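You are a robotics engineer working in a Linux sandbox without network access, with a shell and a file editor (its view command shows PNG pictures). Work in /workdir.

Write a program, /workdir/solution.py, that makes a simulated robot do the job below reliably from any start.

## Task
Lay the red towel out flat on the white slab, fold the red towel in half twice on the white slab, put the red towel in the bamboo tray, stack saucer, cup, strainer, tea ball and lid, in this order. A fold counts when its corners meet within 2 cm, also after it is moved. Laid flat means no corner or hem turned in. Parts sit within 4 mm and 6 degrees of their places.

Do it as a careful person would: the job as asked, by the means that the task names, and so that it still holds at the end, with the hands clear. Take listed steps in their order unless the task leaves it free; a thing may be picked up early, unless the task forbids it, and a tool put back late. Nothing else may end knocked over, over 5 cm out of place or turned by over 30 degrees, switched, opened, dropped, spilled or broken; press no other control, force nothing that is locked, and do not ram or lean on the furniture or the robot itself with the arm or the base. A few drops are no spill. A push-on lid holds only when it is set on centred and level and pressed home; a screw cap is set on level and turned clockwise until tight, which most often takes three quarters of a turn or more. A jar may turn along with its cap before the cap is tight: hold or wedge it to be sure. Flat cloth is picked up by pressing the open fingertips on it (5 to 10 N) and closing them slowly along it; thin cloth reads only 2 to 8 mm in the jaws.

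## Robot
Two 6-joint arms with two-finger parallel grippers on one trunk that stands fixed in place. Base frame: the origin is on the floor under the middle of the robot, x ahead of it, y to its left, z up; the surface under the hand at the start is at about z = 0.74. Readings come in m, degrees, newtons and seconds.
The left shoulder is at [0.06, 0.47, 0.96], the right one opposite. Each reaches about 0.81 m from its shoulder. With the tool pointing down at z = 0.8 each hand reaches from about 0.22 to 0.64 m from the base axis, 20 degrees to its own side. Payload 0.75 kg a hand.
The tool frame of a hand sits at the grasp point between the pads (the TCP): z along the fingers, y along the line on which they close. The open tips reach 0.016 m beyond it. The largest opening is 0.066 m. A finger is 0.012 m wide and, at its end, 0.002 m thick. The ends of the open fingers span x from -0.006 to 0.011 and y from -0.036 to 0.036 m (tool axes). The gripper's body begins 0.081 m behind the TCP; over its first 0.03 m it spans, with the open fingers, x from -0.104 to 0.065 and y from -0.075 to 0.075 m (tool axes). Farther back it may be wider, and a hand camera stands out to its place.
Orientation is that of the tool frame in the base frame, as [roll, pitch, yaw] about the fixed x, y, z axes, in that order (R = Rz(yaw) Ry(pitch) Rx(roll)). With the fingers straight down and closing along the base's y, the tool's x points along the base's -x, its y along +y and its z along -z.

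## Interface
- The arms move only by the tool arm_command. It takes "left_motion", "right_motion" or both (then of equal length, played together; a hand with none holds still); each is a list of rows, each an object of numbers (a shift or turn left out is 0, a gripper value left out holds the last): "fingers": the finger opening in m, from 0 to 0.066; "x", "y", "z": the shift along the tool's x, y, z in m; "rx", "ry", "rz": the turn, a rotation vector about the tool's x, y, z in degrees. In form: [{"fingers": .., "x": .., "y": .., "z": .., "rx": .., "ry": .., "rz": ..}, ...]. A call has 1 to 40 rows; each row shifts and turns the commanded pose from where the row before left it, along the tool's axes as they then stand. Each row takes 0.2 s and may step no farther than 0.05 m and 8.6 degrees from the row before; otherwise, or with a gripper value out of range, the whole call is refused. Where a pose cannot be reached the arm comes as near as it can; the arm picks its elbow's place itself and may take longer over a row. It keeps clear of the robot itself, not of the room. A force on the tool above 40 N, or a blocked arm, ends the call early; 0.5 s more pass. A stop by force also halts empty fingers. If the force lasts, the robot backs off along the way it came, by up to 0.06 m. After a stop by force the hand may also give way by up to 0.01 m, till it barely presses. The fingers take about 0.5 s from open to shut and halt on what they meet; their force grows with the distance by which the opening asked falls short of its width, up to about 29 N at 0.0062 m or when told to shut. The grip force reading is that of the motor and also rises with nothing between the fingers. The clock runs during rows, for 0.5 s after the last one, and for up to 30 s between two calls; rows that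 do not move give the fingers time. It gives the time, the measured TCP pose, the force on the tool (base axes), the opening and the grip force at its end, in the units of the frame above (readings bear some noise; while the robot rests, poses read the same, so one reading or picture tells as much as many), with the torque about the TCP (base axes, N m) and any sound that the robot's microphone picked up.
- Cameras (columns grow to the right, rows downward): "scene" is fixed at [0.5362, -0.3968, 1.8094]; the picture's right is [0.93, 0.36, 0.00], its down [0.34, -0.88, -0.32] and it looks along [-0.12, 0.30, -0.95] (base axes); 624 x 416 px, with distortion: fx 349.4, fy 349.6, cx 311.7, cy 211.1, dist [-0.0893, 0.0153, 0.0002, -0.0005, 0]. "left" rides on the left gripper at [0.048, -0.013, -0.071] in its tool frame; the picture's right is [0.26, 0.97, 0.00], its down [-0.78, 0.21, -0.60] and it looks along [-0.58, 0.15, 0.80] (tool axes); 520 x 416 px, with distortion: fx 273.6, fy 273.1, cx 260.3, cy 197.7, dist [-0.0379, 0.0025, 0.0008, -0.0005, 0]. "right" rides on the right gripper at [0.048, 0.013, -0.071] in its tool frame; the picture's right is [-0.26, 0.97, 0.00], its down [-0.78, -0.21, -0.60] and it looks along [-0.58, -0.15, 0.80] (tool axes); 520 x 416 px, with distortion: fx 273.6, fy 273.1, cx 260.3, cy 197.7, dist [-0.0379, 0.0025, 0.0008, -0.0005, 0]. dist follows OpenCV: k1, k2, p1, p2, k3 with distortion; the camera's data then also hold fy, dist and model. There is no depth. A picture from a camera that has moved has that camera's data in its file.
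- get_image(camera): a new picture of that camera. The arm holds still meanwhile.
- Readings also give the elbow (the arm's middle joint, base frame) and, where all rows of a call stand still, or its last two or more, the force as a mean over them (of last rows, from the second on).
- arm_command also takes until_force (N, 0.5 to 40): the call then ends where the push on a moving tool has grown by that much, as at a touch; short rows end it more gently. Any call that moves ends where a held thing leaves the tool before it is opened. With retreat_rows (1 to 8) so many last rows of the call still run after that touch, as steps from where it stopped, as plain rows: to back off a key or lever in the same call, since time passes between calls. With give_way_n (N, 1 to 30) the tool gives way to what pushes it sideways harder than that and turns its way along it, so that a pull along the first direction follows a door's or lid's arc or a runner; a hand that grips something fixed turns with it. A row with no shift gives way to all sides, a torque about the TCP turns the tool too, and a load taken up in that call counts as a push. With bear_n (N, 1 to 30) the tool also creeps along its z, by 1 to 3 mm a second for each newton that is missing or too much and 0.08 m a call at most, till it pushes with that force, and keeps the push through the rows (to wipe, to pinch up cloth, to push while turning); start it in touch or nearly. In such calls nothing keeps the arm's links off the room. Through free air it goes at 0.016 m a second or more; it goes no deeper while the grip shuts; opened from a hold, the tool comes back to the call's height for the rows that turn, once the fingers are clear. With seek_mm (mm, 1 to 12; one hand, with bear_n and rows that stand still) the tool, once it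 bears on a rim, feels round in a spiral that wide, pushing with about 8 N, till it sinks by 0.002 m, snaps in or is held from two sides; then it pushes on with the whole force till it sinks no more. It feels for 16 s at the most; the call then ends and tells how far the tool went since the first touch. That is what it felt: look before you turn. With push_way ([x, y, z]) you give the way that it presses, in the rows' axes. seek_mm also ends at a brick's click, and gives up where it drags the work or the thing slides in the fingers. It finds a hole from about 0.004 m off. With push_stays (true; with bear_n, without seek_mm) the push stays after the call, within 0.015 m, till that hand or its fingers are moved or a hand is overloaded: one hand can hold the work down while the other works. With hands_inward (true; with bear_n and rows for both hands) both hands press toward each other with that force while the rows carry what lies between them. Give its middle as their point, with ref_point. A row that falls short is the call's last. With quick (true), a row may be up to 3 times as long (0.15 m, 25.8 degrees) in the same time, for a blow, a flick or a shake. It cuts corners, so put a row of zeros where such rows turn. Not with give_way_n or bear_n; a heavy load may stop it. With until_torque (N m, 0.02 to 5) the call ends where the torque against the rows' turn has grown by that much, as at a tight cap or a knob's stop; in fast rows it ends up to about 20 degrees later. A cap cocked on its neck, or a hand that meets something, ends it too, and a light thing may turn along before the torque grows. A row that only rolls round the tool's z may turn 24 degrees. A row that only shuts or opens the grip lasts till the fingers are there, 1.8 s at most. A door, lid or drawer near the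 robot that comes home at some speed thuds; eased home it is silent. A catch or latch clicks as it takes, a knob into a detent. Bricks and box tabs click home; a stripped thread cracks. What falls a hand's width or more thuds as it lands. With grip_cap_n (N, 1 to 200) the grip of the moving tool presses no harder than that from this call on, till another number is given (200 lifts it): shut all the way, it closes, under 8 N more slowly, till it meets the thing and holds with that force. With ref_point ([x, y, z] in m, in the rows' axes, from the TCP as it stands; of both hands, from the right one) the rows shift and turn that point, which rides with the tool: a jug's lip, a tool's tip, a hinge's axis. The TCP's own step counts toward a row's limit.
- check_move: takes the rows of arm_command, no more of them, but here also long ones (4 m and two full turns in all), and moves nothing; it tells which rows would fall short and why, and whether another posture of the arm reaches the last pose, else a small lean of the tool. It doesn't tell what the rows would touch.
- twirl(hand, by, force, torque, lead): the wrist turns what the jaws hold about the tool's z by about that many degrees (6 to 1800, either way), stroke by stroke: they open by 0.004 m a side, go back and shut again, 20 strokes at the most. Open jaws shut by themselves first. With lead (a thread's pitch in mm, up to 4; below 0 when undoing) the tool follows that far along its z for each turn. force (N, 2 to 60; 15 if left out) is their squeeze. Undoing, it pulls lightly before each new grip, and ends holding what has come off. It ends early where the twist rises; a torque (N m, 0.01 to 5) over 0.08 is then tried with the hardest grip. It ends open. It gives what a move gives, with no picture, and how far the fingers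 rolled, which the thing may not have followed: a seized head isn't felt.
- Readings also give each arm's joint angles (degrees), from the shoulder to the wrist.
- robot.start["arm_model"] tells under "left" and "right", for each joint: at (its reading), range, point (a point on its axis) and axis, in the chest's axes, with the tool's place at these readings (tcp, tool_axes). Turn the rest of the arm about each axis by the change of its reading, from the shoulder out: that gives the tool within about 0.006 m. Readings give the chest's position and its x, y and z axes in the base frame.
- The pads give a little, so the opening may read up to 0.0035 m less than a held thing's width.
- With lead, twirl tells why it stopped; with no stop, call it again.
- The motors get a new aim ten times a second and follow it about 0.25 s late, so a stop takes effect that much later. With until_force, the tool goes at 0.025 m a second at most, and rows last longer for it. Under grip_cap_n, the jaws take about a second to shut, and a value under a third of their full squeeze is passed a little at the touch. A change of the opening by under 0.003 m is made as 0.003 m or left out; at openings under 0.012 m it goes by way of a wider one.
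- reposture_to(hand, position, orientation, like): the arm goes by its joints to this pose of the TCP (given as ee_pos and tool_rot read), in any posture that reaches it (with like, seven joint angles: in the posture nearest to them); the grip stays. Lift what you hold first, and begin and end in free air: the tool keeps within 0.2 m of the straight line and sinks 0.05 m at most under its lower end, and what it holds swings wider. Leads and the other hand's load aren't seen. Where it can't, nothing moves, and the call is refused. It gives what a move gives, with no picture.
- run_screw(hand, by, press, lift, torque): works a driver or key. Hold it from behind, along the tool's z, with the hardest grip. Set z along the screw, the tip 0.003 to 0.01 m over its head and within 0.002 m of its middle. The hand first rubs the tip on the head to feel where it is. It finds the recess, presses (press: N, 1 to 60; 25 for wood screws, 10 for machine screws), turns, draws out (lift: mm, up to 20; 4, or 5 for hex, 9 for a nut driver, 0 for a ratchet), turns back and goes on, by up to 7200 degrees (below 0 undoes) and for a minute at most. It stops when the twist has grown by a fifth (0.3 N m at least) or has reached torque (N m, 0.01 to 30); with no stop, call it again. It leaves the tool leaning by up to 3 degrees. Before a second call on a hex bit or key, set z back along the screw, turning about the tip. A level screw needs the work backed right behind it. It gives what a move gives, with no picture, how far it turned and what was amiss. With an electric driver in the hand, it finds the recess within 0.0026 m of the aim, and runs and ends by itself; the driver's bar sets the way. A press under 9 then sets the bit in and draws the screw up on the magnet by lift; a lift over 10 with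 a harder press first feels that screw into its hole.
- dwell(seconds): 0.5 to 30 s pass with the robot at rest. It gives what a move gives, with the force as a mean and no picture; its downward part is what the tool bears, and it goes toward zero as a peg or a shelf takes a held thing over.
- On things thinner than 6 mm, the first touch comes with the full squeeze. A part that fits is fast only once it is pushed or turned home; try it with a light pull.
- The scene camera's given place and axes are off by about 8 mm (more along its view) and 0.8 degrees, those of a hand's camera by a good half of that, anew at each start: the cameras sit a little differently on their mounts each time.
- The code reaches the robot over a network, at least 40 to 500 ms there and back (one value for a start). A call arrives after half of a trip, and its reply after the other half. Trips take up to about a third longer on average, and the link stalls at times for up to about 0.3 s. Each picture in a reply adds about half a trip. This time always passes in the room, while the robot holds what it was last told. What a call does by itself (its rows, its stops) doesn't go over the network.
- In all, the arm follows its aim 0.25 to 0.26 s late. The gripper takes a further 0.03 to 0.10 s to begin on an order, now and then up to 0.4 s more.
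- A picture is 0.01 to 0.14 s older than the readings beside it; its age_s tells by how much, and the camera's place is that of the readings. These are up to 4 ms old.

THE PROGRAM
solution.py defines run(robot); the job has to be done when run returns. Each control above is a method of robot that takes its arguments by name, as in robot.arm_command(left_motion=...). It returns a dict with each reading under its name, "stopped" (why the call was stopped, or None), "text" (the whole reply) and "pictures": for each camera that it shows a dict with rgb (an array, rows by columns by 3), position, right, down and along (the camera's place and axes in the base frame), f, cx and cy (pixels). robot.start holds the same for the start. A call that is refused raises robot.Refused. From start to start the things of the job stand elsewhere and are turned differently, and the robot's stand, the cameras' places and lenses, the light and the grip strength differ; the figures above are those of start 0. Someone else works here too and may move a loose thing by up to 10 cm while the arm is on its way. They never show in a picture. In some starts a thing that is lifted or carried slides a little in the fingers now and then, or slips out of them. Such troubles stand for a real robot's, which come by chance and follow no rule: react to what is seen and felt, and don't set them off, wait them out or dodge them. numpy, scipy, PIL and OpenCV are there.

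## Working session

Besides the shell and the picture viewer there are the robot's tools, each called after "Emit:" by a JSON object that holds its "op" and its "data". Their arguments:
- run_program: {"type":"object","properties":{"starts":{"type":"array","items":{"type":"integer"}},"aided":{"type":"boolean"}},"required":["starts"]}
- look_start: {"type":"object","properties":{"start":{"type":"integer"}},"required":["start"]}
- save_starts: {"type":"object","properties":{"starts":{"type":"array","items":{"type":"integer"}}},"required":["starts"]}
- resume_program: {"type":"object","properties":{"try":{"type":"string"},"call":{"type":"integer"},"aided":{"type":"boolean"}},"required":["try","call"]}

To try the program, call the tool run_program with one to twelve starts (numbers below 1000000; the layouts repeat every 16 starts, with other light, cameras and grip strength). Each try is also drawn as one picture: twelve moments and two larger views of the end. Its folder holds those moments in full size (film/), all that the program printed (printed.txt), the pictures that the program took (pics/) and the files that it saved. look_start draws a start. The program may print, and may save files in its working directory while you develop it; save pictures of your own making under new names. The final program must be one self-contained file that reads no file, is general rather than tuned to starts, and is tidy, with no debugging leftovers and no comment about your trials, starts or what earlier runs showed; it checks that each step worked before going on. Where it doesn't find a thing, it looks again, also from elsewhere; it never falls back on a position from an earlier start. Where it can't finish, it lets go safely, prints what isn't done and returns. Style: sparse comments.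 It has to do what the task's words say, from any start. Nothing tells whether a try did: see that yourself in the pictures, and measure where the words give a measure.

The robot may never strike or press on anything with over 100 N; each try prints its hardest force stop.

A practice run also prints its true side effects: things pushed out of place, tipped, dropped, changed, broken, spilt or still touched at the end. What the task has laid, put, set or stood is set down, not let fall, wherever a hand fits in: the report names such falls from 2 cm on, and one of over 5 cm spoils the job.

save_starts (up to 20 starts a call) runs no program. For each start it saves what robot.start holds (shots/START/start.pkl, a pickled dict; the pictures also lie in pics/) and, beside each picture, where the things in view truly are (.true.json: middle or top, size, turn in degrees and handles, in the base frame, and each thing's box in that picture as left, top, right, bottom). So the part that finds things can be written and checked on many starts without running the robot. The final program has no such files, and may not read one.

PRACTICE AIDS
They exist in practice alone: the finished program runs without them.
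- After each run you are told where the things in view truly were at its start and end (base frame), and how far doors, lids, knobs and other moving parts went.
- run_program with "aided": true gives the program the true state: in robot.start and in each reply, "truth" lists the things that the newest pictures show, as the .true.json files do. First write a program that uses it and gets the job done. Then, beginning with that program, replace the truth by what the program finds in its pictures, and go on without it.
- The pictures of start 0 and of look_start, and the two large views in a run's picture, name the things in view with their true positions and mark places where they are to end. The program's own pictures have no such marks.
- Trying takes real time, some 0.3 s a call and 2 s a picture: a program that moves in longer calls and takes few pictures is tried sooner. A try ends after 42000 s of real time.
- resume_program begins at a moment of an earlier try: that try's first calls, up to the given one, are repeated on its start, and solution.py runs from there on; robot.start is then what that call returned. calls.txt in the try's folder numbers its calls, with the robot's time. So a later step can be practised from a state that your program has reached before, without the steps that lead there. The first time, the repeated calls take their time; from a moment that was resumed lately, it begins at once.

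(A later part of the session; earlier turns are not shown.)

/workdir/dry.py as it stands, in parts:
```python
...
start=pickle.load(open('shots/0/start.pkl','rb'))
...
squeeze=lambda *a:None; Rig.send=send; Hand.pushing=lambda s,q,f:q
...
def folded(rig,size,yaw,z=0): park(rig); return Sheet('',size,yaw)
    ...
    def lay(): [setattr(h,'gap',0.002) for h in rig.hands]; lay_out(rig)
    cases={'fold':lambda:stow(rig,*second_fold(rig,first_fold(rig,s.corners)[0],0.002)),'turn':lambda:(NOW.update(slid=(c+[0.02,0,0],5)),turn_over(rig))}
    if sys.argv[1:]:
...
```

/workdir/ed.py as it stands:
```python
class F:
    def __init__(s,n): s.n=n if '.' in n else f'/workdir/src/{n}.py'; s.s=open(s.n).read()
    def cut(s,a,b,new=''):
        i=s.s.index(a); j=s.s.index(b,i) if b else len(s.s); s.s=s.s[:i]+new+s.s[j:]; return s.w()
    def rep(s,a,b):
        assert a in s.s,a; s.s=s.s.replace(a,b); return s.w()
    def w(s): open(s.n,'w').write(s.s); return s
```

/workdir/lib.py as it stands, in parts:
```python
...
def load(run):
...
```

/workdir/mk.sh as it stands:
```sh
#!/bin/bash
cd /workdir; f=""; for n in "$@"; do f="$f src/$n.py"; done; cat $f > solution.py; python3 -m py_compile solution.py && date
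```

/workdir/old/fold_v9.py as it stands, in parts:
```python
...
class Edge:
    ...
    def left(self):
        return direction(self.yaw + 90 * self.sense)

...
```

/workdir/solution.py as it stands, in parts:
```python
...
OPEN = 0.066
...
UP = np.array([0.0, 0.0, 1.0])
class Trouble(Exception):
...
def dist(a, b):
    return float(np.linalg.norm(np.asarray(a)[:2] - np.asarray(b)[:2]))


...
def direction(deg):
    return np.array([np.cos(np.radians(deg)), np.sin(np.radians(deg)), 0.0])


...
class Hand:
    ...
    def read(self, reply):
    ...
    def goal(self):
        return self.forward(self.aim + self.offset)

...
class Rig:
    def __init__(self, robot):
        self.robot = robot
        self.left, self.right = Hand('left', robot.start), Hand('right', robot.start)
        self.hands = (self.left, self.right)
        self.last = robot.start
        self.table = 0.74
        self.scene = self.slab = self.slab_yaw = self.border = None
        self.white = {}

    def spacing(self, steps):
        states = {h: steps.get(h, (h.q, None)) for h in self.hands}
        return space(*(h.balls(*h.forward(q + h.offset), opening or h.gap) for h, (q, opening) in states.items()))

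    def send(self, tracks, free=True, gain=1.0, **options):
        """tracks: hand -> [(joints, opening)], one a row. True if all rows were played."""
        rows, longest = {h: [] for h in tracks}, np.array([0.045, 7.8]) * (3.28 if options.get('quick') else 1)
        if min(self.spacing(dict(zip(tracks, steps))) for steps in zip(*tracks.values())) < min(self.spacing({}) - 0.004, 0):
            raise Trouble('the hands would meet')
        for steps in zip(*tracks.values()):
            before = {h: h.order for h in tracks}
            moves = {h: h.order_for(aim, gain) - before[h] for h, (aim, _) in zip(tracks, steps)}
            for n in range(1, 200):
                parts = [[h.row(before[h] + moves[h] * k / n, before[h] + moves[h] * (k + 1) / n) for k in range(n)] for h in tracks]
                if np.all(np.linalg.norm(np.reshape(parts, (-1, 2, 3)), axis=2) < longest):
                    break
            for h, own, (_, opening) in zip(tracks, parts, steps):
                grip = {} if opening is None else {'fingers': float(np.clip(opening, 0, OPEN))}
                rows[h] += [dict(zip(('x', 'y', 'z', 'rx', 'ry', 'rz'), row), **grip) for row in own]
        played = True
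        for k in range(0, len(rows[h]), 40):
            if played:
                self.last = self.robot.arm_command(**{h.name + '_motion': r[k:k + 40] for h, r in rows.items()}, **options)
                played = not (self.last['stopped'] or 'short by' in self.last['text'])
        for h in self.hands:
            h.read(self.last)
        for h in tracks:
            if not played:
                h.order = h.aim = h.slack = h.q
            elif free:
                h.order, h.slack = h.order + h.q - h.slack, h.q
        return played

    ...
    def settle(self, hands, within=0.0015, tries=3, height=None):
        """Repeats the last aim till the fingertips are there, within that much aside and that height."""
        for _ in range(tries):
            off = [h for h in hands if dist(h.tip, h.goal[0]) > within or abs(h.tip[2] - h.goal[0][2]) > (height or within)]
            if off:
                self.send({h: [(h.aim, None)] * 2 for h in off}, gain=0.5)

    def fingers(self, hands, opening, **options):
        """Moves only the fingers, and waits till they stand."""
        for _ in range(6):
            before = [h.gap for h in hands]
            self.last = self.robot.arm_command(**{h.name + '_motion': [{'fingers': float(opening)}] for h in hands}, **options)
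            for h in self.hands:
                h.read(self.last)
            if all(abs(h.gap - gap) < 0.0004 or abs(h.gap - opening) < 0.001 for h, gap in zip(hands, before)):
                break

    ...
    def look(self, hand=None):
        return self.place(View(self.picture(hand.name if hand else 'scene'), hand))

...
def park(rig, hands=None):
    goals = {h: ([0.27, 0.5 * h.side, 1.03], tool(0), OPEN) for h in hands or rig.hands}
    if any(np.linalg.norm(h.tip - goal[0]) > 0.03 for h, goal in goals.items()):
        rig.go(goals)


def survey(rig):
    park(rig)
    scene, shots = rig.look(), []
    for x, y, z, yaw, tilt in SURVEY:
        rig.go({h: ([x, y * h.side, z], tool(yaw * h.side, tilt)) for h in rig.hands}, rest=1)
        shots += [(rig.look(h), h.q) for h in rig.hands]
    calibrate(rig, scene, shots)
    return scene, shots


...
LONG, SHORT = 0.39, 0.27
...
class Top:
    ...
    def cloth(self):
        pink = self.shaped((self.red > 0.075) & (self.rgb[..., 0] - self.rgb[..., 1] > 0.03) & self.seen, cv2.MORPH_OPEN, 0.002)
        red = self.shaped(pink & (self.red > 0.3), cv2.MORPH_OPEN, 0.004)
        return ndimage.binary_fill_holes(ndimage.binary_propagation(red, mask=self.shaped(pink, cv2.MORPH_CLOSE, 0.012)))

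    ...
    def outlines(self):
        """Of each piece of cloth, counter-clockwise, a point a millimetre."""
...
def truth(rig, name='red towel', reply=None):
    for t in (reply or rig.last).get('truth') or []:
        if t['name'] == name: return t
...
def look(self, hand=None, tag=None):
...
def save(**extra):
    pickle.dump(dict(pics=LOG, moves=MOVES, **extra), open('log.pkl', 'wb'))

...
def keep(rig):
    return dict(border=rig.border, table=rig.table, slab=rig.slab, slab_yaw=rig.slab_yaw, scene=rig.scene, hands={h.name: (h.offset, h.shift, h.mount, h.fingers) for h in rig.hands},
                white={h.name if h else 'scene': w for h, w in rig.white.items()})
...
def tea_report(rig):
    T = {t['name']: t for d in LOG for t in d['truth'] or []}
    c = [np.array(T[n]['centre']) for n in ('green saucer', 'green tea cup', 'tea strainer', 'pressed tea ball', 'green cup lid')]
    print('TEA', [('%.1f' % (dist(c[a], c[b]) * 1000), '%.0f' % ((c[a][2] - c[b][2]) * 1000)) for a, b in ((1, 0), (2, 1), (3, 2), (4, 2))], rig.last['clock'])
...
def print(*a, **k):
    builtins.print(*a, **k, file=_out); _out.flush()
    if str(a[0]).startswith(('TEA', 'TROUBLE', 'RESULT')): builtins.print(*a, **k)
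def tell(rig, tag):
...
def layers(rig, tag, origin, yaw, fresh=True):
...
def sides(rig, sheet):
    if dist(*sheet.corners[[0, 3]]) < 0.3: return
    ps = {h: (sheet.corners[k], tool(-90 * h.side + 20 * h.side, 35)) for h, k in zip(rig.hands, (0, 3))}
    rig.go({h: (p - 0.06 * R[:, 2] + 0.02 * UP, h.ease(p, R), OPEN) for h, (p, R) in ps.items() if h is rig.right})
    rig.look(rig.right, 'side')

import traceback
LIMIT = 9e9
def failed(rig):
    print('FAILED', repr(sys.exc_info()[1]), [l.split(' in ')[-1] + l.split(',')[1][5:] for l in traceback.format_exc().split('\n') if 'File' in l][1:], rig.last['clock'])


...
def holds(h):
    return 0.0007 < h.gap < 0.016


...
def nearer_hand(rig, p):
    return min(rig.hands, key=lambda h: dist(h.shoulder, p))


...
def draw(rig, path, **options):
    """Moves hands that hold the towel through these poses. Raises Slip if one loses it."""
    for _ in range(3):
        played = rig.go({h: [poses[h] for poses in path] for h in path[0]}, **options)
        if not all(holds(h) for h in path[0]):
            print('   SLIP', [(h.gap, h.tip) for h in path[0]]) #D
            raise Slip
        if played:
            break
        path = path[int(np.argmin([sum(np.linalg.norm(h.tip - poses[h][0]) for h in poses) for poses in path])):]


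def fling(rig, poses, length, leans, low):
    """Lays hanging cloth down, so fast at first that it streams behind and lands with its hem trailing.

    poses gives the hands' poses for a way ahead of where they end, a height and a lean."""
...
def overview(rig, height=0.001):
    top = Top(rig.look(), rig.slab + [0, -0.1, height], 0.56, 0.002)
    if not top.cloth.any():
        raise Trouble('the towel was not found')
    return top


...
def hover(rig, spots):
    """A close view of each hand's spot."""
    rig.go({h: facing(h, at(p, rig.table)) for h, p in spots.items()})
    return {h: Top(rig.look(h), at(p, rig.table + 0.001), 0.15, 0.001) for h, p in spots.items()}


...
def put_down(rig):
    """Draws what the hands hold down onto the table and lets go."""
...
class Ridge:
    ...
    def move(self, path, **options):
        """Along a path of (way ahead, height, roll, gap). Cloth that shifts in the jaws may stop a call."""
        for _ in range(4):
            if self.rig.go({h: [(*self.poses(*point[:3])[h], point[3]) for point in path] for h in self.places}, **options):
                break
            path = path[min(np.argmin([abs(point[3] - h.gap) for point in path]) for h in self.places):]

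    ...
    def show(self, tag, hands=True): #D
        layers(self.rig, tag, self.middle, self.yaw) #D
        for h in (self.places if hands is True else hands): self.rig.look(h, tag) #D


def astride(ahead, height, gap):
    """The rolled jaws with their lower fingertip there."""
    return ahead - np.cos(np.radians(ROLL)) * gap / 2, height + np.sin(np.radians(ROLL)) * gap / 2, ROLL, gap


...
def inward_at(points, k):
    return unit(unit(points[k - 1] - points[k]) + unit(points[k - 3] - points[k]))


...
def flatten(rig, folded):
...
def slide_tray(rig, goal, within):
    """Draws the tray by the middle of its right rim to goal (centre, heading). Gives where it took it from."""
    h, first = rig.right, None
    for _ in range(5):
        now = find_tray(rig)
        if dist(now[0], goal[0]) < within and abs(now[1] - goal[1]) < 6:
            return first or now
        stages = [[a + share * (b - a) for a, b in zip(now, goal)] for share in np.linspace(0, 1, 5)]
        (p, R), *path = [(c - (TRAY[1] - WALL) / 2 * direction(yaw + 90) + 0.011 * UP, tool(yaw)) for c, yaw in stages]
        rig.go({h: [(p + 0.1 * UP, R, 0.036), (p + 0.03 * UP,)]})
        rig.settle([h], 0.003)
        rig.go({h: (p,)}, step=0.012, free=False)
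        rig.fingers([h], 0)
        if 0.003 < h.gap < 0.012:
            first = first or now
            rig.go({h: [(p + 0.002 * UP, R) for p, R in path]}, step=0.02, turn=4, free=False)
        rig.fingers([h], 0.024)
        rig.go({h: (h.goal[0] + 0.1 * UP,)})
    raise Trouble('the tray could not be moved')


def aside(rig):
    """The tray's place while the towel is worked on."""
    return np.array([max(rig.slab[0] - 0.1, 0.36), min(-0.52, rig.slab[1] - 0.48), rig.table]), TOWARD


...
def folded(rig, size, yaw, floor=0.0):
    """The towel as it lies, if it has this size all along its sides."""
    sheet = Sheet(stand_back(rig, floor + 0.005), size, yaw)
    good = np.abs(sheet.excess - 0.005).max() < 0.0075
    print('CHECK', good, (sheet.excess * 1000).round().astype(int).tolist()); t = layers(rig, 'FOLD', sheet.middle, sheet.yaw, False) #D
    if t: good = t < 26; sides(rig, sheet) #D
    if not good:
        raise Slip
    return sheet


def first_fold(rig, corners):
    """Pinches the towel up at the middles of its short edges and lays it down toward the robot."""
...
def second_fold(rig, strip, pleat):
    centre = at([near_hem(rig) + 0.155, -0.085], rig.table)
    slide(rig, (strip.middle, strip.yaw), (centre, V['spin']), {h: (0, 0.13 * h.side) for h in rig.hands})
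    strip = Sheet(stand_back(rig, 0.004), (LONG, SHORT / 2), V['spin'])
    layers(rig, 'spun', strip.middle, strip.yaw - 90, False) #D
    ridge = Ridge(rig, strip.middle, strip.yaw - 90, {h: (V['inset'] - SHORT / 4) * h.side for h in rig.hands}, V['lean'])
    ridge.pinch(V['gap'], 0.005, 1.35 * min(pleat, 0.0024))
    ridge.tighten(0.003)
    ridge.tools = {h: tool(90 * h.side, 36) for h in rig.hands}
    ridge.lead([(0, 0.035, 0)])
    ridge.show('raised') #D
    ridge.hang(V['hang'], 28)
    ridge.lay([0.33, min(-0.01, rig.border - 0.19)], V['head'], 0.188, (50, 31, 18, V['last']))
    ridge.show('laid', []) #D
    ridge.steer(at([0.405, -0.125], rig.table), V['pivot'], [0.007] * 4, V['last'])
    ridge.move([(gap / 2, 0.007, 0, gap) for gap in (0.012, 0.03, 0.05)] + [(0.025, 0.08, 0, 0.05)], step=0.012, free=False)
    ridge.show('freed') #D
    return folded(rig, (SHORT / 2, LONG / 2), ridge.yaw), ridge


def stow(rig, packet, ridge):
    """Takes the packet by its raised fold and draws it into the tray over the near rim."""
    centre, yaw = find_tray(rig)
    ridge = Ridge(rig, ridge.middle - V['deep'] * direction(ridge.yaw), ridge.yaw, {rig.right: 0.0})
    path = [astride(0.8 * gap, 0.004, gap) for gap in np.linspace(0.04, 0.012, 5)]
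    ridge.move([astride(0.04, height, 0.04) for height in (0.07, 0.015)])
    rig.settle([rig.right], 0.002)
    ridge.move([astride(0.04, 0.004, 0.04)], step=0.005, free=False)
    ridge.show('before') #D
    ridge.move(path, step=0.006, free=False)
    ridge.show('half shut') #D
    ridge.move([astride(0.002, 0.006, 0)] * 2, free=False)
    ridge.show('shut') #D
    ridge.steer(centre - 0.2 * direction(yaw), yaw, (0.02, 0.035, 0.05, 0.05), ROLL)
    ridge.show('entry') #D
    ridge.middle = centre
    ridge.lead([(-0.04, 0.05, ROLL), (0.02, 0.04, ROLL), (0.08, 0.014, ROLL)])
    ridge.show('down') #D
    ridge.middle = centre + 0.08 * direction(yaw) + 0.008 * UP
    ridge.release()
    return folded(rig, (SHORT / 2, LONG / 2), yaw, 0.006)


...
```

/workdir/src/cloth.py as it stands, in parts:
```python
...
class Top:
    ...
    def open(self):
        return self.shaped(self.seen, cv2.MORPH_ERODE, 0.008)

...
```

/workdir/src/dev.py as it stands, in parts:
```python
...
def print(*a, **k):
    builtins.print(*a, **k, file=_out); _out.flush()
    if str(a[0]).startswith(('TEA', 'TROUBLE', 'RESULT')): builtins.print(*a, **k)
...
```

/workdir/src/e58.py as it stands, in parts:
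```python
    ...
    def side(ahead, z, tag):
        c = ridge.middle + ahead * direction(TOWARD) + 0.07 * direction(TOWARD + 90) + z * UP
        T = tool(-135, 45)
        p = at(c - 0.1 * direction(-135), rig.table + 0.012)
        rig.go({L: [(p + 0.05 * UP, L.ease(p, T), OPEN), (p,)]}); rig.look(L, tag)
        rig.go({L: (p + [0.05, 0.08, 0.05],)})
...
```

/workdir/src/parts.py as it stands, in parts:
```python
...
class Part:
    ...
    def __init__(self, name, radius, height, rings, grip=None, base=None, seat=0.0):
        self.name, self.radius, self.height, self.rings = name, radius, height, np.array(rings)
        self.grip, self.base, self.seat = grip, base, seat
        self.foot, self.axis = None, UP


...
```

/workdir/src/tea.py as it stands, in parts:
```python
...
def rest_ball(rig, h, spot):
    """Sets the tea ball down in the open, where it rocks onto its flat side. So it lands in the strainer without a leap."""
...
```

```bash
cd /workdir && cat src/tea.py src/e35.py
```

```text
# ---------------------------------------------------------------- stacking the tea things

OVERVIEWS = [(0.25, 0.3, 0), (0.42, 0.24, 0), (0.4, 0.42, -30), (0.27, 0.16, 0), (0.5, 0.36, 0), (0.28, 0.44, 0)]
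STAND = (0.185, 0.095)      # front of the robot's platform, and its top over the table


def hide(view, points):
    pixels = view.pixels(points)
    pixels = pixels[pixels[:, 0] > -1e3]
    if len(pixels) > 2:
        cv2.fillConvexPoly(view.clear, cv2.convexHull(pixels.round().astype(np.int32)), 0)


def look_past(rig, h):
    """A view with the fingers masked as they stand, and with them what they hold, which is measured anew."""
    view = rig.look(h)
    tip, R = h.pose
    ends = np.array([[(x, y, z) for x in xs for y in (-0.001, thick)] for xs, thick, z in (((-0.007, 0.007), 0.003, 0.001), ((-0.028, 0.024), 0.034, -0.07))])
    view.clear[:] = 1
    for side in (-1, 1):
        hide(view, tip + (np.linspace(*ends, 15).reshape(-1, 3) + [0, h.gap / 2, 0]) * [1, side, 1] @ R.T)
    if h.load:
        part, foot, axis = h.load[0], tip + R @ h.load[1], R @ h.load[2]
        if part is not BALL:
            fits = [fit_rings([view], part, foot, axis, *doubt) for doubt in ((0.004, 0.0015, 0.2), (0.01, 0.004, 8.0))]
            fit = fits[int(np.nan_to_num(fits[1][2]) > np.nan_to_num(fits[0][2]) + 0.15)]
            if np.linalg.norm(fit[0] - foot) > 0.0025 or fit is fits[1] or not fit[2] > 0.55: print('   in hand', ((fit[0] - foot) * 1000).round(1), np.degrees(fit[1] - axis).round(1), np.round([f[2] for f in fits], 2), h.gap, off_truth(rig, part, *fit[:2])) #D
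            if fit[2] > 0.5:
                foot, axis = fit[:2]
                h.load = (part, R.T @ (foot - tip), R.T @ axis)
        hide(view, np.concatenate([foot + z * axis + (part.radius + 0.001) * ROUND @ upright(axis).T for z in (0, part.rings[0, 1])]))
    return view


def room(rig, h, tip, R, gap, but):
    """Least distance from the hand in this pose to the tea things, the table and the robot's platform."""
    centres, radii = h.balls(tip, R, gap)
    gaps = [np.hypot(np.maximum(centres[:, 0] - STAND[0], 0), np.maximum(centres[:, 2] - rig.table - STAND[1], 0)) - radii,
            (centres[:, 2] - radii - rig.table - BOARD_TOP)[radii > 0.012]]
    for part in PARTS:
        if part.foot is not None and part not in but:
            aside = np.linalg.norm(centres[:, :2] - part.foot[:2], axis=1) - part.radius
            gaps.append(np.hypot(np.maximum(aside, 0), np.maximum(centres[:, 2] - part.foot[2] - part.height, 0)) - radii)
    return float(np.concatenate(gaps).min())


def under(part):
    return [part] + (under(part.base) if part.base else [])


def seat_of(part):
    return at(part.base.foot, SAUCER.foot[2] + sum(p.seat for p in under(part)))


def gripping(part, foot, axis, yaw, tilt):
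    R = upright(axis) @ tool(yaw, tilt)
    return foot + part.grip[1] * axis + part.grip[2] * R[:, 2], R


def opening(part):
    return min(OPEN, part.grip[0] + 0.02)


def plan_grip(rig, h, part):
    """Yaw and tilt of the grip, and the yaw at the stack, that leave the most room and are nearest to upright."""
    def best_yaw(foot, axis, tilt, but):
        ways = []
        for off in range(-90, 91, 15):
            tip, R = gripping(part, foot, axis, h.bearing(foot) + off, tilt)
            poses = [tip, tip + 0.03 * UP + 0.02 * R[:, 0], tip + 0.06 * UP]
            if all(h.reaches(p, R, 1.5) for p in poses):
                free = min(room(rig, h, p, R, opening(part), but) for p in poses)
                ways.append((min(free, 0.012) + min(free, 0.002) * 4 - 4e-5 * abs(off), h.bearing(foot) + off))
        return max(ways, default=(-1, 0))

    plans = []
    for tilt in range(-9, 50, 3):
        (a, yaw), (b, yaw_there) = best_yaw(part.foot, part.axis, tilt, under(part) if stacked(part, 0.03) else [part]), best_yaw(seat_of(part), UP, tilt, under(part))
        plans.append((a + b - 2e-4 * abs(tilt), yaw, tilt, yaw_there))
    if max(plans)[0] < 0:
        raise Trouble(f'the {part.name} cannot be gripped where it is')
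    return max(plans)[1:]


def stacked(part, within):
    return part.base is not None and part.base.foot is not None and dist(part.foot, part.base.foot) < within


def seated(part, within):
    return stacked(part, within) and part.axis[2] > np.cos(np.radians(5)) and abs(part.foot[2] - seat_of(part)[2]) < 0.0035


def has(h, part):
    return -0.0055 < h.gap - part.grip[0] < 0.0025


def move(rig, h, path, **options):
    """Raises Slip if the hand loses its load on the way."""
    for _ in range(2):
        played = rig.go({h: path}, **options)
        if h.load and not has(h, h.load[0]):
            raise Slip
        if played or not h.load:
            break
        path = path[-2:]


def travel(rig, h, tip, R):
    """Up, across over all the tea things, and down."""
    now, R_now = h.goal
    gap, hanging = (None, np.linalg.norm(h.load[1])) if h.load else (OPEN, 0.0)
    height = max([p.foot[2] + p.height for p in PARTS if p.foot is not None] + [rig.table + 0.08]) + hanging + 0.03
    if dist(now, tip) < 0.04 and np.linalg.norm(turn_between(R_now, R)) < 0.3:
        move(rig, h, [(tip, R, gap)], step=0.02, rest=1)
    else:
        move(rig, h, [(at(now, max(now[2], height)), None, gap), (at(tip, max(tip[2], height)), R), (tip, R)], step=0.025, rest=1)


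def likeliest(rig, views, part, centre, half, in_turn=True):
    """The part's foot: on the table or the board, clear of the others, or in its seat if that is ready."""
    taken = [(p.foot, p.radius) for p in PARTS if p.foot is not None and p is not part]
    found = [spot(views, part, centre, (rig.table, rig.table + BOARD_TOP), taken, half)]
    if in_turn and part.base:
        foot, score = spot(views, part, seat_of(part), [seat_of(part)[2]], (), 0.07)
        found += [(foot, score)] * (foot is not None and dist(foot, seat_of(part)) < 0.025)
    if in_turn: print('   spot', part.name, found) #D
    return max(found, key=lambda f: f[1])[0]


def search(rig, h, parts, views=3):
    """Finds these parts in pictures from above."""
    seen = []
    for x, y, yaw in OVERVIEWS[:views]:
        travel(rig, h, np.array([x, y, rig.table + 0.3]), tool(yaw))
        seen.append(look_past(rig, h))
    for part in parts:
        part.foot, part.axis = None, UP
    for part in sorted(parts, key=[SAUCER, CUP, LID, STRAINER, BALL].index):
        part.foot = likeliest(rig, seen, part, (0.5, 0.3), 0.34, len(parts) == 1)


def inspect(rig, h, part, R=None):
    """A close look at the part where it was last seen. Gives the view if it is there, and updates its pose."""
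    for again in range(2):
        inside = part is BALL and stacked(part, 0.02)
        top = part.foot + (STRAINER.height if inside else part.height) * UP
        R = h.lean(top + 0.05 * UP) if R is None else R
        if h.load:
            tip = top + R @ [0.025, 0.08, -0.12]
        else:
            tip = top + R @ ([0.03, 0, -0.12] if part is SAUCER else [0, 0, -0.085] if inside else [0.012, 0, -0.07])
        travel(rig, h, at(tip, max(tip[2], rig.table + 0.18 * bool(h.load))), R)
        view = look_past(rig, h)
        if inside:
            part.foot = ball_in(view, seat_of(part))
            if part.foot is not None: print('   ball', ((part.foot - seat_of(part)) * 1000).round(1), off_truth(rig, part, part.foot, UP)) #D
            return None if part.foot is None else view
        levels = [seat_of(part)[2]] if stacked(part, 0.012) else sorted([rig.table, rig.table + BOARD_TOP], key=lambda z: abs(z - part.foot[2]))
        if part is BALL:
            levels = [rig.table + BOARD_TOP * on_board(view, part.foot)]
        foot, axis, support = measure([view], part, part.foot, levels[:1] if h.load and not again else levels)
        if not support > 0.75 or stacked(part, 0.02): print('   see', part.name, foot, 'tilt %.0f support %.2f' % (np.degrees(np.arccos(axis[2])), support), off_truth(rig, part, foot, axis)) #D
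        if support > 0.58:
            if not (h.load and dist(foot, part.foot) < 0.003):
                part.foot, part.axis = foot, axis
            return view
        guess = likeliest(rig, [view], part, part.foot, 0.15)
        if guess is None or dist(guess, part.foot) < 0.005:
            return None
        part.foot, part.axis = guess, UP


def locate(rig, h, part, R=None):
    for views in (0, 3, 6):
        if views:
            search(rig, h, [part], views)
        view = part.foot is not None and inspect(rig, h, part, R)
        if view:
            return view
    raise Trouble(f'the {part.name} was not found')


def pick(rig, h, part):
    """Grips and lifts the part, and gives the yaw for the hand at the stack; None if it has to be tried again."""
    yaw, tilt, yaw_there = plan_grip(rig, h, part)
    tip, R = gripping(part, part.foot, part.axis, yaw, tilt)
    wide = part.grip[0] > 0.05
    back = 0.02 * wide * unit(R[:, 0] - R[:, 0] @ part.axis * part.axis)
    travel(rig, h, tip + back + (part.height - part.grip[1] + part.grip[2] + 0.02) * part.axis, R)
    foot, _, support = fit_rings([look_past(rig, h)], part, part.foot, part.axis, 0.006, 0.0004, 0.4)
    if not support > 0.5:
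        print('   above', ((foot - part.foot) * 1000).round(1), round(support, 2)) #D
        return None
    tip = gripping(part, foot, part.axis, yaw, tilt)[0]
    rig.go({h: [(None, None, opening(part)), (tip + back, R)]}, step=0.008)
    if wide:
        rig.settle([h], 0.001, 4, 0.002)
        rig.go({h: (tip, R)}, step=0.006)
    rig.settle([h], 0.0015, 5, 0.001 if part is BALL else 0.002)
    e = h.tip - tip #D
    rig.fingers([h], 0, grip_cap_n=part.grip[3])
    print('   at grip', (e * 1000).round(1), 'tilt', tilt, 'gap', h.gap, rig.last[h.name + '_grip_force']) #D
    if not has(h, part):
        rig.fingers([h], opening(part))
        rig.go({h: (h.goal[0] + 0.05 * UP,)}, step=0.012)
        return None
    tip, R = h.pose
    pad = R.T @ (foot + part.grip[1] * part.axis - tip) * [1, 0, 1]
    h.load = (part, pad - part.grip[1] * R.T @ part.axis, R.T @ part.axis)
    move(rig, h, [(h.goal[0] + 0.03 * UP,)], step=0.01)
    part.foot = None
    return yaw_there


def holding(h, target, yaw):
    """The pose that holds the load level with its foot at target."""
    level = upright(h.goal[1] @ h.load[2]).T @ h.goal[1]
    R = about_z(np.radians(yaw + 90 - heading(level[:, 1]))) @ level
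    return target - R @ h.load[1], R


def place(rig, h, yaw, bias):
    """Lets the held part go just over its seat."""
    part = h.load[0]
    base, mouth = part.base, part.base.height - part.seat

    def over(height):
        return holding(h, seat_of(part) + bias + height * UP, yaw)

    for k in range(4):
        known = base.foot
        if k or dist(h.tip, known) > 0.015:
            locate(rig, h, base, over(0)[1])
        if dist(base.foot, known) > 0.003:
            print('   base moved', ((base.foot - known) * 1000).round(1)) #D
            yaw = yaw + h.bearing(base.foot) - h.bearing(known)
            for p in under(base)[1:]:
                p.foot = p.foot + at(base.foot - known, 0)
        travel(rig, h, *over(mouth + 0.012))
        foot, _, support = fit_rings([look_past(rig, h)], SAUCER, SAUCER.foot, UP, 0.004, 0.0004, 0.4)
        print('   low', ((foot - SAUCER.foot) * 1000).round(1), round(support, 2)) #D
        if not support < 0.15:
            break
        move(rig, h, [(h.goal[0] + 0.04 * UP,)])
    move(rig, h, [over(mouth + 0.004)], step=0.006)
    rig.settle([h], 0.001, 5, 0.002)
    tip, R = over(0.003)
    rim = seat_of(part)[2] + mouth
    tip[2] = {BALL: rim - 0.0125, STRAINER: rim + 0.002 + 0.006 * abs(R[2, 0])}.get(part, tip[2])
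    move(rig, h, [(tip, R)], step=0.006)
    rig.settle([h], 0.0008 if part is CUP else 0.0012, 8, 0.002)
    print('   down', ((h.tip - over(0)[0]) * 1000).round(1), h.force) #D
    rig.look(h, 'down') #D
    rig.fingers([h], min(OPEN, part.grip[0] + (0.0025 if part is BALL else 0.012)))
    if part is BALL:
        rig.fingers([h], 0.02)
    h.load, part.foot, part.axis = None, seat_of(part), UP
    rig.go({h: (tip + 0.04 * UP,)}, step=0.008)


def rest_ball(rig, h, spot):
    """Sets the tea ball down in the open, where it rocks onto its flat side. So it lands in the strainer without a leap."""
    travel(rig, h, *holding(h, spot + 0.02 * UP, h.bearing(spot)))
    move(rig, h, [holding(h, spot + 0.001 * UP, h.bearing(spot))], step=0.006)
    rig.settle([h], 0.003, 4, 0.001)
    rig.fingers([h], 0.04)
    h.load, BALL.foot = None, spot
    rig.go({h: (h.goal[0] + 0.04 * UP,)}, step=0.01)


def stack(rig):
    h = rig.left
    search(rig, h, PARTS)
    locate(rig, h, SAUCER)
    vacant = []
    for part in PARTS[1:]:
        print(part.name, rig.last['clock']) #D
        inward = at(SAUCER.foot - part.base.foot, 0)
        bias = unit(inward) * min(np.linalg.norm(inward), 0.001) * (part is STRAINER)
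        for k in range(8):
            view = locate(rig, h, part)
            if part is CUP and stacked(CUP, 0.02):
                foot, _, support = fit_rings([view], SAUCER, SAUCER.foot, UP, 0.005, 0.0004, 0.4)
                SAUCER.foot = foot if support > 0.5 else SAUCER.foot
                print('   cup off', ((CUP.foot - SAUCER.foot) * 1000).round(1), round(support, 2)) #D
                bias = bias - 0.7 * at(CUP.foot - SAUCER.foot, 0) * seated(CUP, 0.004)
            if seated(part, {CUP: 0.0016 if k < 3 else 0.0033, BALL: 0.012}.get(part, 0.004)):
                break
            vacant += [part.foot] * (part in (CUP, STRAINER))
            try:
                yaw = pick(rig, h, part)
                spots = [p for p in vacant if all(q.foot is None or dist(p, q.foot) > q.radius + 0.04 for q in PARTS)]
                if yaw is not None and part is BALL and spots:
                    vacant = []
                    rest_ball(rig, h, min(spots, key=lambda p: dist(p, h.shoulder)))
                elif yaw is not None:
                    place(rig, h, yaw, bias)
            except Slip:
                print('   SLIP', h.gap, h.tip) #D
                h.load, part.foot, part.axis = None, seat_of(part) if dist(h.tip, seat_of(part)) < 0.02 else None, UP
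        else:
            raise Trouble(f'the {part.name} is not in its place')

def job(rig):
    survey(rig); park(rig, [rig.right])
    stack(rig); park(rig); rig.look(None, 'end'); tea_report(rig)
```

```bash
cd /workdir && cat lib.py | head -30; cat > moved.py <<'E'
import sys,glob,pickle,numpy as np
# when did tea things / tray move?
for pat in sys.argv[1:]:
  for d in sorted(glob.glob(f'runs/{pat}_start*/log.pkl')):
    try: S=pickle.load(open(d,'rb'))
    except Exception: continue
    last={}; out=[]
    for i,p in enumerate(S['pics']):
        for t in p['truth'] or []:
            n=t['name']
            if n in('red towel','white slab','towel tray','bamboo tray') or 'centre' not in t: continue
            c=np.array(t['centre'])
            if n in last and np.linalg.norm(c-last[n][0])>0.004: out.append('  #%d %s t=%.0f (since %.0f) %s %s -> %s tilt %s'%(i,p['tag'],p['clock'],last[n][1],n,last[n][0],c,t.get('tilt')))
            last[n]=(c,p['clock'])
    if out: print(d); print('\n'.join(out[:14]))
E
python3 moved.py 160 158 '15[0-7]' '14?' | cut -c1-170 | head -120
```

```text
import pickle,json,time,sys
exec(''.join(open(f'src/{n}.py').read() for n in 'base cam calib cloth towel ridge flat tray parts'.split()))
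np.set_printoptions(precision=4, suppress=True, linewidth=200)
from mont import mont
def load(run):
    D=pickle.load(open(f'runs/{run}/log.pkl','rb')); S=D['state']
    for d in D['pics']:
        if d['pic']['rgb'].ndim<3: d['pic']['rgb']=cv2.imdecode(d['pic']['rgb'],1)
        if 'p' in d:
            v=View(d['pic']); v.p,v.R=d['p'],d['R']; v.white=S['white'][d['cam']]; v.clear=np.ones(v.rgb.shape[:2],np.uint8); v.hand=d['cam']!='scene'
            if d['cam']!='scene': v.clear[S['hands'][d['cam']][3]]=0
            d['v']=v
    s0=np.array(next(t for t in D['start0']['truth'] if t['name']=='white slab')['top'])
    D['mine']=lambda p:(np.array(p)-s0)@about_z(S['slab_yaw']).T+S['slab']
    D['T']={t['name']:t for d in D['pics'][::-1] for t in d['truth'] or []}
    return D
runs/160_start10/log.pkl
  #22 hang_length t=84 (since 61) green saucer [0.315 0.262 0.758] -> [0.283 0.249 0.757] tilt 0
  #22 hang_length t=84 (since 61) green tea cup [0.4   0.342 0.783] -> [0.387 0.304 0.783] tilt 0
  #22 hang_length t=84 (since 61) tea strainer [0.49  0.325 0.772] -> [0.47  0.264 0.771] tilt 0
  #22 hang_length t=84 (since 61) pressed tea ball [0.52  0.254 0.763] -> [0.307 0.013 0.751] tilt 137
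  #23 take_end t=94 (since 61) tea board [0.405 0.295 0.748] -> [0.379 0.257 0.747] tilt 0
  #28 hang_length t=148 (since 129) pressed tea ball [0.304 0.012 0.751] -> [ 0.296 -0.01   0.751] tilt 148
  #34 take_long_edge t=192 (since 188) pressed tea ball [ 0.296 -0.01   0.751] -> [ 0.289 -0.004  0.751] tilt 128
  #39 smooth t=234 (since 224) pressed tea ball [ 0.289 -0.001  0.751] -> [ 0.282 -0.003  0.751] tilt 130
  #46 take_end t=275 (since 266) pressed tea ball [ 0.282 -0.003  0.751] -> [ 0.328 -0.024  0.751] tilt 39
  #49 taut t=309 (since 278) pressed tea ball [ 0.328 -0.024  0.751] -> [ 0.32  -0.034  0.751] tilt 25
  #54 taut t=340 (since 313) pressed tea ball [ 0.319 -0.034  0.751] -> [ 0.303 -0.066  0.752] tilt 124
  #58 pull t=369 (since 344) pressed tea ball [ 0.303 -0.066  0.752] -> [ 0.301 -0.092  0.751] tilt 137
  #59 smooth t=387 (since 369) pressed tea ball [ 0.301 -0.092  0.751] -> [ 0.283 -0.084  0.751] tilt 137
  #71 smooth t=475 (since 458) pressed tea ball [ 0.283 -0.084  0.751] -> [ 0.268 -0.088  0.751] tilt 138
runs/157_start10/log.pkl
  #23 hang_length t=84 (since 63) green saucer [0.315 0.262 0.758] -> [0.283 0.249 0.757] tilt 0
  #23 hang_length t=84 (since 63) green tea cup [0.4   0.342 0.783] -> [0.387 0.303 0.783] tilt 0
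  #23 hang_length t=84 (since 63) tea strainer [0.49  0.325 0.772] -> [0.47  0.264 0.771] tilt 0
  #23 hang_length t=84 (since 63) pressed tea ball [0.52  0.254 0.763] -> [0.478 0.187 0.762] tilt 17
  #24 take_end t=93 (since 63) tea board [0.405 0.295 0.748] -> [0.38  0.257 0.747] tilt 0
```

```bash
cd /workdir; grep -h "^FOLD" runs/158_start{17,18,20}/mine.txt runs/15[4-7]*/mine.txt | grep -v "cross 3" | cut -c1-200
```

```text
FOLD t=561 pairs 12 10 cross 7 8 all 18 [[-96, 67, 2], [-84, 67, 1], [-91, 62, 1], [-101, 62, 2]]
FOLD t=588 pairs 17 5 cross 15 2 all 17 [[-96, 69, 23], [-94, 65, 7], [-96, 65, 8], [-101, 65, 10]]
FOLD t=356 pairs 390 396 cross 2 7 all 397 [[69, -199, 4], [65, 191, 9], [63, 198, 8], [68, -198, 3]]
FOLD t=423 pairs 13 13 cross 5 12 all 15 [[-93, 67, 1], [-87, 68, 13], [-99, 65, 14], [-96, 63, 2]]
FOLD t=454 pairs 14 12 cross 4 10 all 15 [[-95, 67, 7], [-88, 66, 19], [-98, 66, 20], [-98, 64, 8]]
FOLD t=371 pairs 389 391 cross 13 8 all 392 [[65, -196, 14], [64, 193, 8], [65, 196, 1], [65, -195, 1]]
FOLD t=458 pairs 17 6 cross 13 9 all 17 [[-82, 72, 1], [-93, 64, 10], [-94, 68, 2], [-91, 63, 1]]
FOLD t=497 pairs 11 5 cross 8 9 all 11 [[-89, 70, 7], [-92, 66, 17], [-95, 69, 9], [-94, 64, 7]]
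FOLD t=315 pairs 13 8 cross 5 10 all 14 [[-93, 69, 1], [-88, 67, 13], [-96, 64, 10], [-95, 64, 2]]
FOLD t=359 pairs 392 374 cross 27 32 all 396 [[44, 198, 4], [44, -194, 3], [76, -197, 2], [61, 177, 1]]
```

```bash
cd /workdir && cp src/main.py old/main_160.py && cat > src/main.py <<'E'


# ---------------------------------------------------------------- the job

def put_towel_away(rig):
    """Lays the towel flat, folds and stows it, and starts over whenever a step has not come out well."""
    was_flat = False
    for attempt in range(16):
        if rig.last['clock'] > LIMIT: break #D
        folded_before, was_flat, rig.leeway = was_flat, False, 0.0003 * attempt
        try:
            slide_tray(rig, aside(rig), 0.025)
            corners = flatten(rig, folded_before)
            t = truth(rig, reply=rig.seen); print('FLAT', t and t['lies_open'], t and t['top_z'], rig.last['clock']) #D
            was_flat = True
            return stow(rig, second_fold(rig, *first_fold(rig, corners)))
        except (Slip, Trouble):
            failed(rig) #D
            put_down(rig)
    raise Trouble('it did not come out neatly folded')


def return_tray(rig):
    if rig.tray_home:
        slide_tray(rig, rig.tray_home, 0.012)
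        layers(rig, 'RESULT', *rig.tray_home, False) #D
    park(rig, [rig.right])


def let_go_safely(rig):
    try:
        if rig.left.load:
            set_down(rig, rig.left, rig.left.load[0].home)
        put_down(rig)
    except (Slip, Trouble):
        rig.left.load = None
        rig.fingers(rig.hands, OPEN)


def run(robot):
    rig = Rig(robot)
    rig = RIG #D
    steps = [(survey, 4, 'finding the slab, and with it the whole job'), (put_towel_away, 1, 'folding the towel into the tray'),
             (return_tray, 3, 'putting the tray back'), (stack, 3, 'stacking the tea things'), (park, 1, 'clearing the hands')]
    for step, tries, what in steps:
        for _ in range(tries):
            try:
                step(rig)
                break
            except (Slip, Trouble) as trouble:
                failed(rig) #D
                reason = str(trouble) or 'something slipped'
                let_go_safely(rig)
        else:
            print(f'Not done: {what} ({reason}).')
            if step is survey:
                return
E
cat > src/e62.py <<'E'

LIMIT = 800
_run = run
def run(robot):
    global RIG
    dog = threading.Timer(float(open('/workdir/dog.txt').read()), lambda: (save(start=robot.start, start0=rig.start0, state=keep(rig)), os._exit(3))); dog.daemon = True; dog.start()
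    rig = RIG = Rig(robot); rig.start0 = robot.start
    try:
        _run(robot); rig.look(None, 'end')
        if robot.start.get('truth'): tea_report(rig)
    finally: save(start=robot.start, start0=rig.start0, state=keep(rig))
E
python3 - <<'E'
from ed import F
f=F('base')
f.rep("self.scene = self.slab = self.slab_yaw = self.border = None\n        self.white = {}","self.scene = self.slab = self.slab_yaw = self.border = self.tray_home = None\n        self.white, self.leeway = {}, 0.0")
f.rep("""    def spacing(self, steps):""","""    def command(self, **arguments):
        \"\"\"True if all rows were played.\"\"\"
        try:
            self.last = self.robot.arm_command(**arguments)
        except self.robot.Refused:
            print('!! refused', sys.exc_info()[1]) #D
            return False
        for h in self.hands:
            h.read(self.last)
        return not (self.last['stopped'] or 'short by' in self.last['text'])

    def spacing(self, steps):""")
f.rep("""        played = True
        for k in range(0, len(rows[h]), 40):
            if played:
                self.last = self.robot.arm_command(**{h.name + '_motion': r[k:k + 40] for h, r in rows.items()}, **options)
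                played = not (self.last['stopped'] or 'short by' in self.last['text'])
        for h in self.hands:
            h.read(self.last)
""","""        played = all(self.command(**{h.name + '_motion': r[k:k + 40] for h, r in rows.items()}, **options) for k in range(0, len(rows[h]), 40))
""")
f.rep("""            self.last = self.robot.arm_command(**{h.name + '_motion': [{'fingers': float(opening)}] for h in hands}, **options)
            for h in self.hands:
                h.read(self.last)
""","""            self.command(**{h.name + '_motion': [{'fingers': float(opening)}] for h in hands}, **options)
""")
f=F('tray')
f.rep('to goal (centre, heading). Gives where it took it from."""\n    h, first = rig.right, None','to goal (centre, heading)."""\n    h = rig.right')
f.rep("return first or now","return")
f.rep("first = first or now","rig.tray_home = rig.tray_home or now")
f=F('fold')
f.rep("np.abs(sheet.excess - 0.005).max() < 0.0075","np.abs(sheet.excess - 0.005).max() < 0.0075 + rig.leeway")
f.rep("    if t: good = t < 26; sides(rig, sheet) #D\n","    fold_views(rig, sheet, floor) #D\n")
f.rep("    return folded(rig, (SHORT / 2, LONG / 2), ridge.yaw), ridge","    folded(rig, (SHORT / 2, LONG / 2), ridge.yaw)\n    return ridge")
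f.rep("def stow(rig, packet, ridge):","def stow(rig, ridge):")
f.rep("""    ridge.move([astride(0.04, height, 0.04) for height in (0.07, 0.015)])
    rig.settle([rig.right], 0.002)
    ridge.move([astride(0.04, 0.004, 0.04)], step=0.005, free=False)
    ridge.show('before') #D
    ridge.move(path, step=0.006, free=False)
    ridge.show('half shut') #D
    ridge.move([astride(0.002, 0.006, 0)] * 2, free=False)
    ridge.show('shut') #D
""","""    for _ in range(3):
        ridge.move([astride(0.04, height, 0.04) for height in (0.07, 0.015)])
        rig.settle([rig.right], 0.002)
        ridge.move([astride(0.04, 0.004, 0.04)], step=0.005, free=False)
        ridge.show('before') #D
        ridge.move(path, step=0.006, free=False)
        ridge.move([astride(0.002, 0.006, 0)] * 2, free=False)
        ridge.show('shut'); print('   grip', rig.right.grip) #D
        if holds(rig.right):
            break
        ridge.middle = ridge.middle - 0.006 * direction(ridge.yaw)
    squeeze(rig, [rig.right])
""")
f.rep("    return folded(rig, (SHORT / 2, LONG / 2), yaw, 0.006)","    folded(rig, (SHORT / 2, LONG / 2), yaw, 0.006)")
f=F('tea')
f.rep('''def rest_ball(rig, h, spot):
    """Sets the tea ball down in the open, where it rocks onto its flat side. So it lands in the strainer without a leap."""
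''','''def set_down(rig, h, spot):
    part = h.load[0]
''')
f.rep("    rig.fingers([h], 0.04)\n    h.load, BALL.foot = None, spot","    rig.fingers([h], min(part.grip[0] + 0.014, OPEN))\n    h.load, part.foot = None, spot")
f.rep("""                    vacant = []
                    rest_ball(rig""","""                    vacant = []     # set down once, the ball rocks onto its flat side and later lands without a leap
                    set_down(rig""")
f.rep("    move(rig, h, [(h.goal[0] + 0.03 * UP,)], step=0.01)\n    part.foot = None","    part.home = foot\n    move(rig, h, [(h.goal[0] + 0.03 * UP,)], step=0.01)\n    part.foot = None")
F('parts').rep("self.foot, self.axis = None, UP","self.foot, self.home, self.axis = None, None, UP")
F('towel').rep("    if not top.cloth.any():","    if not list(top.outlines()):")
F('calib').rep("    return scene, shots\n","")
f=F('dev')
f.rep("startswith(('TEA', 'TROUBLE', 'RESULT'))","startswith(('TEA', 'TROUBLE', 'RESULT', 'Not done'))")
f.rep("import traceback","""def fold_views(rig, sheet, floor):
    c = sheet.corners
    if dist(*c[[0, 3]]) > 0.3: hover(rig, {h: c[k] + 0.015 * inward_at(c, k) for h, k in zip(rig.hands, (0, 3))})
    else:
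        h = nearer_hand(rig, c[1]); hover(rig, {h: c[1] + 0.015 * inward_at(c, 1)})
    park(rig)
import traceback""")
E
sed -i 's/stow(rig,\*second_fold(rig,first_fold(rig,s.corners)\[0\],0.002))/stow(rig,second_fold(rig,first_fold(rig,s.corners)[0],0.002))/' dry.py
grep -n "^def \|^[A-Z_]* = " src/{cam,calib,cloth,dev,towel,ridge,flat,tray,fold,main,parts,tea,base}.py | sed 's/.*:def //; s/(.*//; s/.*:\([A-Z_]*\) = .*/\1/' | sort | uniq -d
./mk.sh base cam calib cloth dev towel ridge flat tray fold parts tea main e62; python3 -m pyflakes solution.py 2>&1 | head; timeout 250 python3 dry.py | cut -c1-200;  timeout 300 python3 dry.py 1| cut -c1-200
```

```text
run
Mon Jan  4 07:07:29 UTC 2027
python3.13: No module named pyflakes
== 0.448 -0.02 0.24
firs 18 firs 18 seco 25 seco 16 turn 27 turn 21   turn release/move if self.rig.go({h: [(*self.poses(*point[:3])              apart 110 joint 13.3 stand 10 low 42 tilt 36
== 0.448 0.03 0.145
firs 19 firs 21 seco 24 seco 16 turn 24 turn 23   turn release/move if self.rig.go({h: [(*self.poses(*point[:3])              apart 115 joint 11.9 stand 9 low 42 tilt 36
== 0.448 0.08 0.2
firs 17 firs 17 seco 25 seco 16 turn 22 turn 20   turn release/move if self.rig.go({h: [(*self.poses(*point[:3])              apart 117 joint 14.0 stand 9 low 42 tilt 36
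== 0.498 -0.07 0.23
firs 19 firs 23 seco 24 seco 16 turn 27 turn 21   turn release/move if self.rig.go({h: [(*self.poses(*point[:3])              apart 150 joint 5.5 stand 9 low 36 tilt 39
== 0.498 0.08 0.24
firs 17 firs 17 seco 25 seco 16 turn 21 turn 19   turn turn_over/lay self.lead(np.linspace(swing[1], [0, 0.006, r             apart 151 joint 0.1 stand 36 low 30 tilt 45
  turn release/move if self.rig.go({h: [(*self.poses(*point[:3])              apart 164 joint 2.8 stand 10 low 33 tilt 41
== 0.448 -0.02 0.24
lay_ 29 lay_ 26 lay_ 47 lay_ 24 lay_ 10 == 0.448 0.03 0.145
lay_ 32 lay_ 32 lay_ 34 lay_ 19 lay_ 25 lay_ 10 == 0.448 0.08 0.2
lay_ 27 lay_ 25 lay_ 46 lay_ 24 lay_ 10 == 0.498 -0.07 0.23
lay_ 27 lay_ 20 lay_ 28 lay_ 16 lay_ 32 lay_ 11 == 0.498 0.08 0.24
lay_ 34 lay_ 18 lay_ 22 lay_ 13 lay_ 27 lay_ 10 
```

```bash
cd /workdir && echo 5400 > dog.txt; df -h /workdir | tail -1; nproc
```

```text
/dev/vda        252G  9.9G   72G  13% /
2
```

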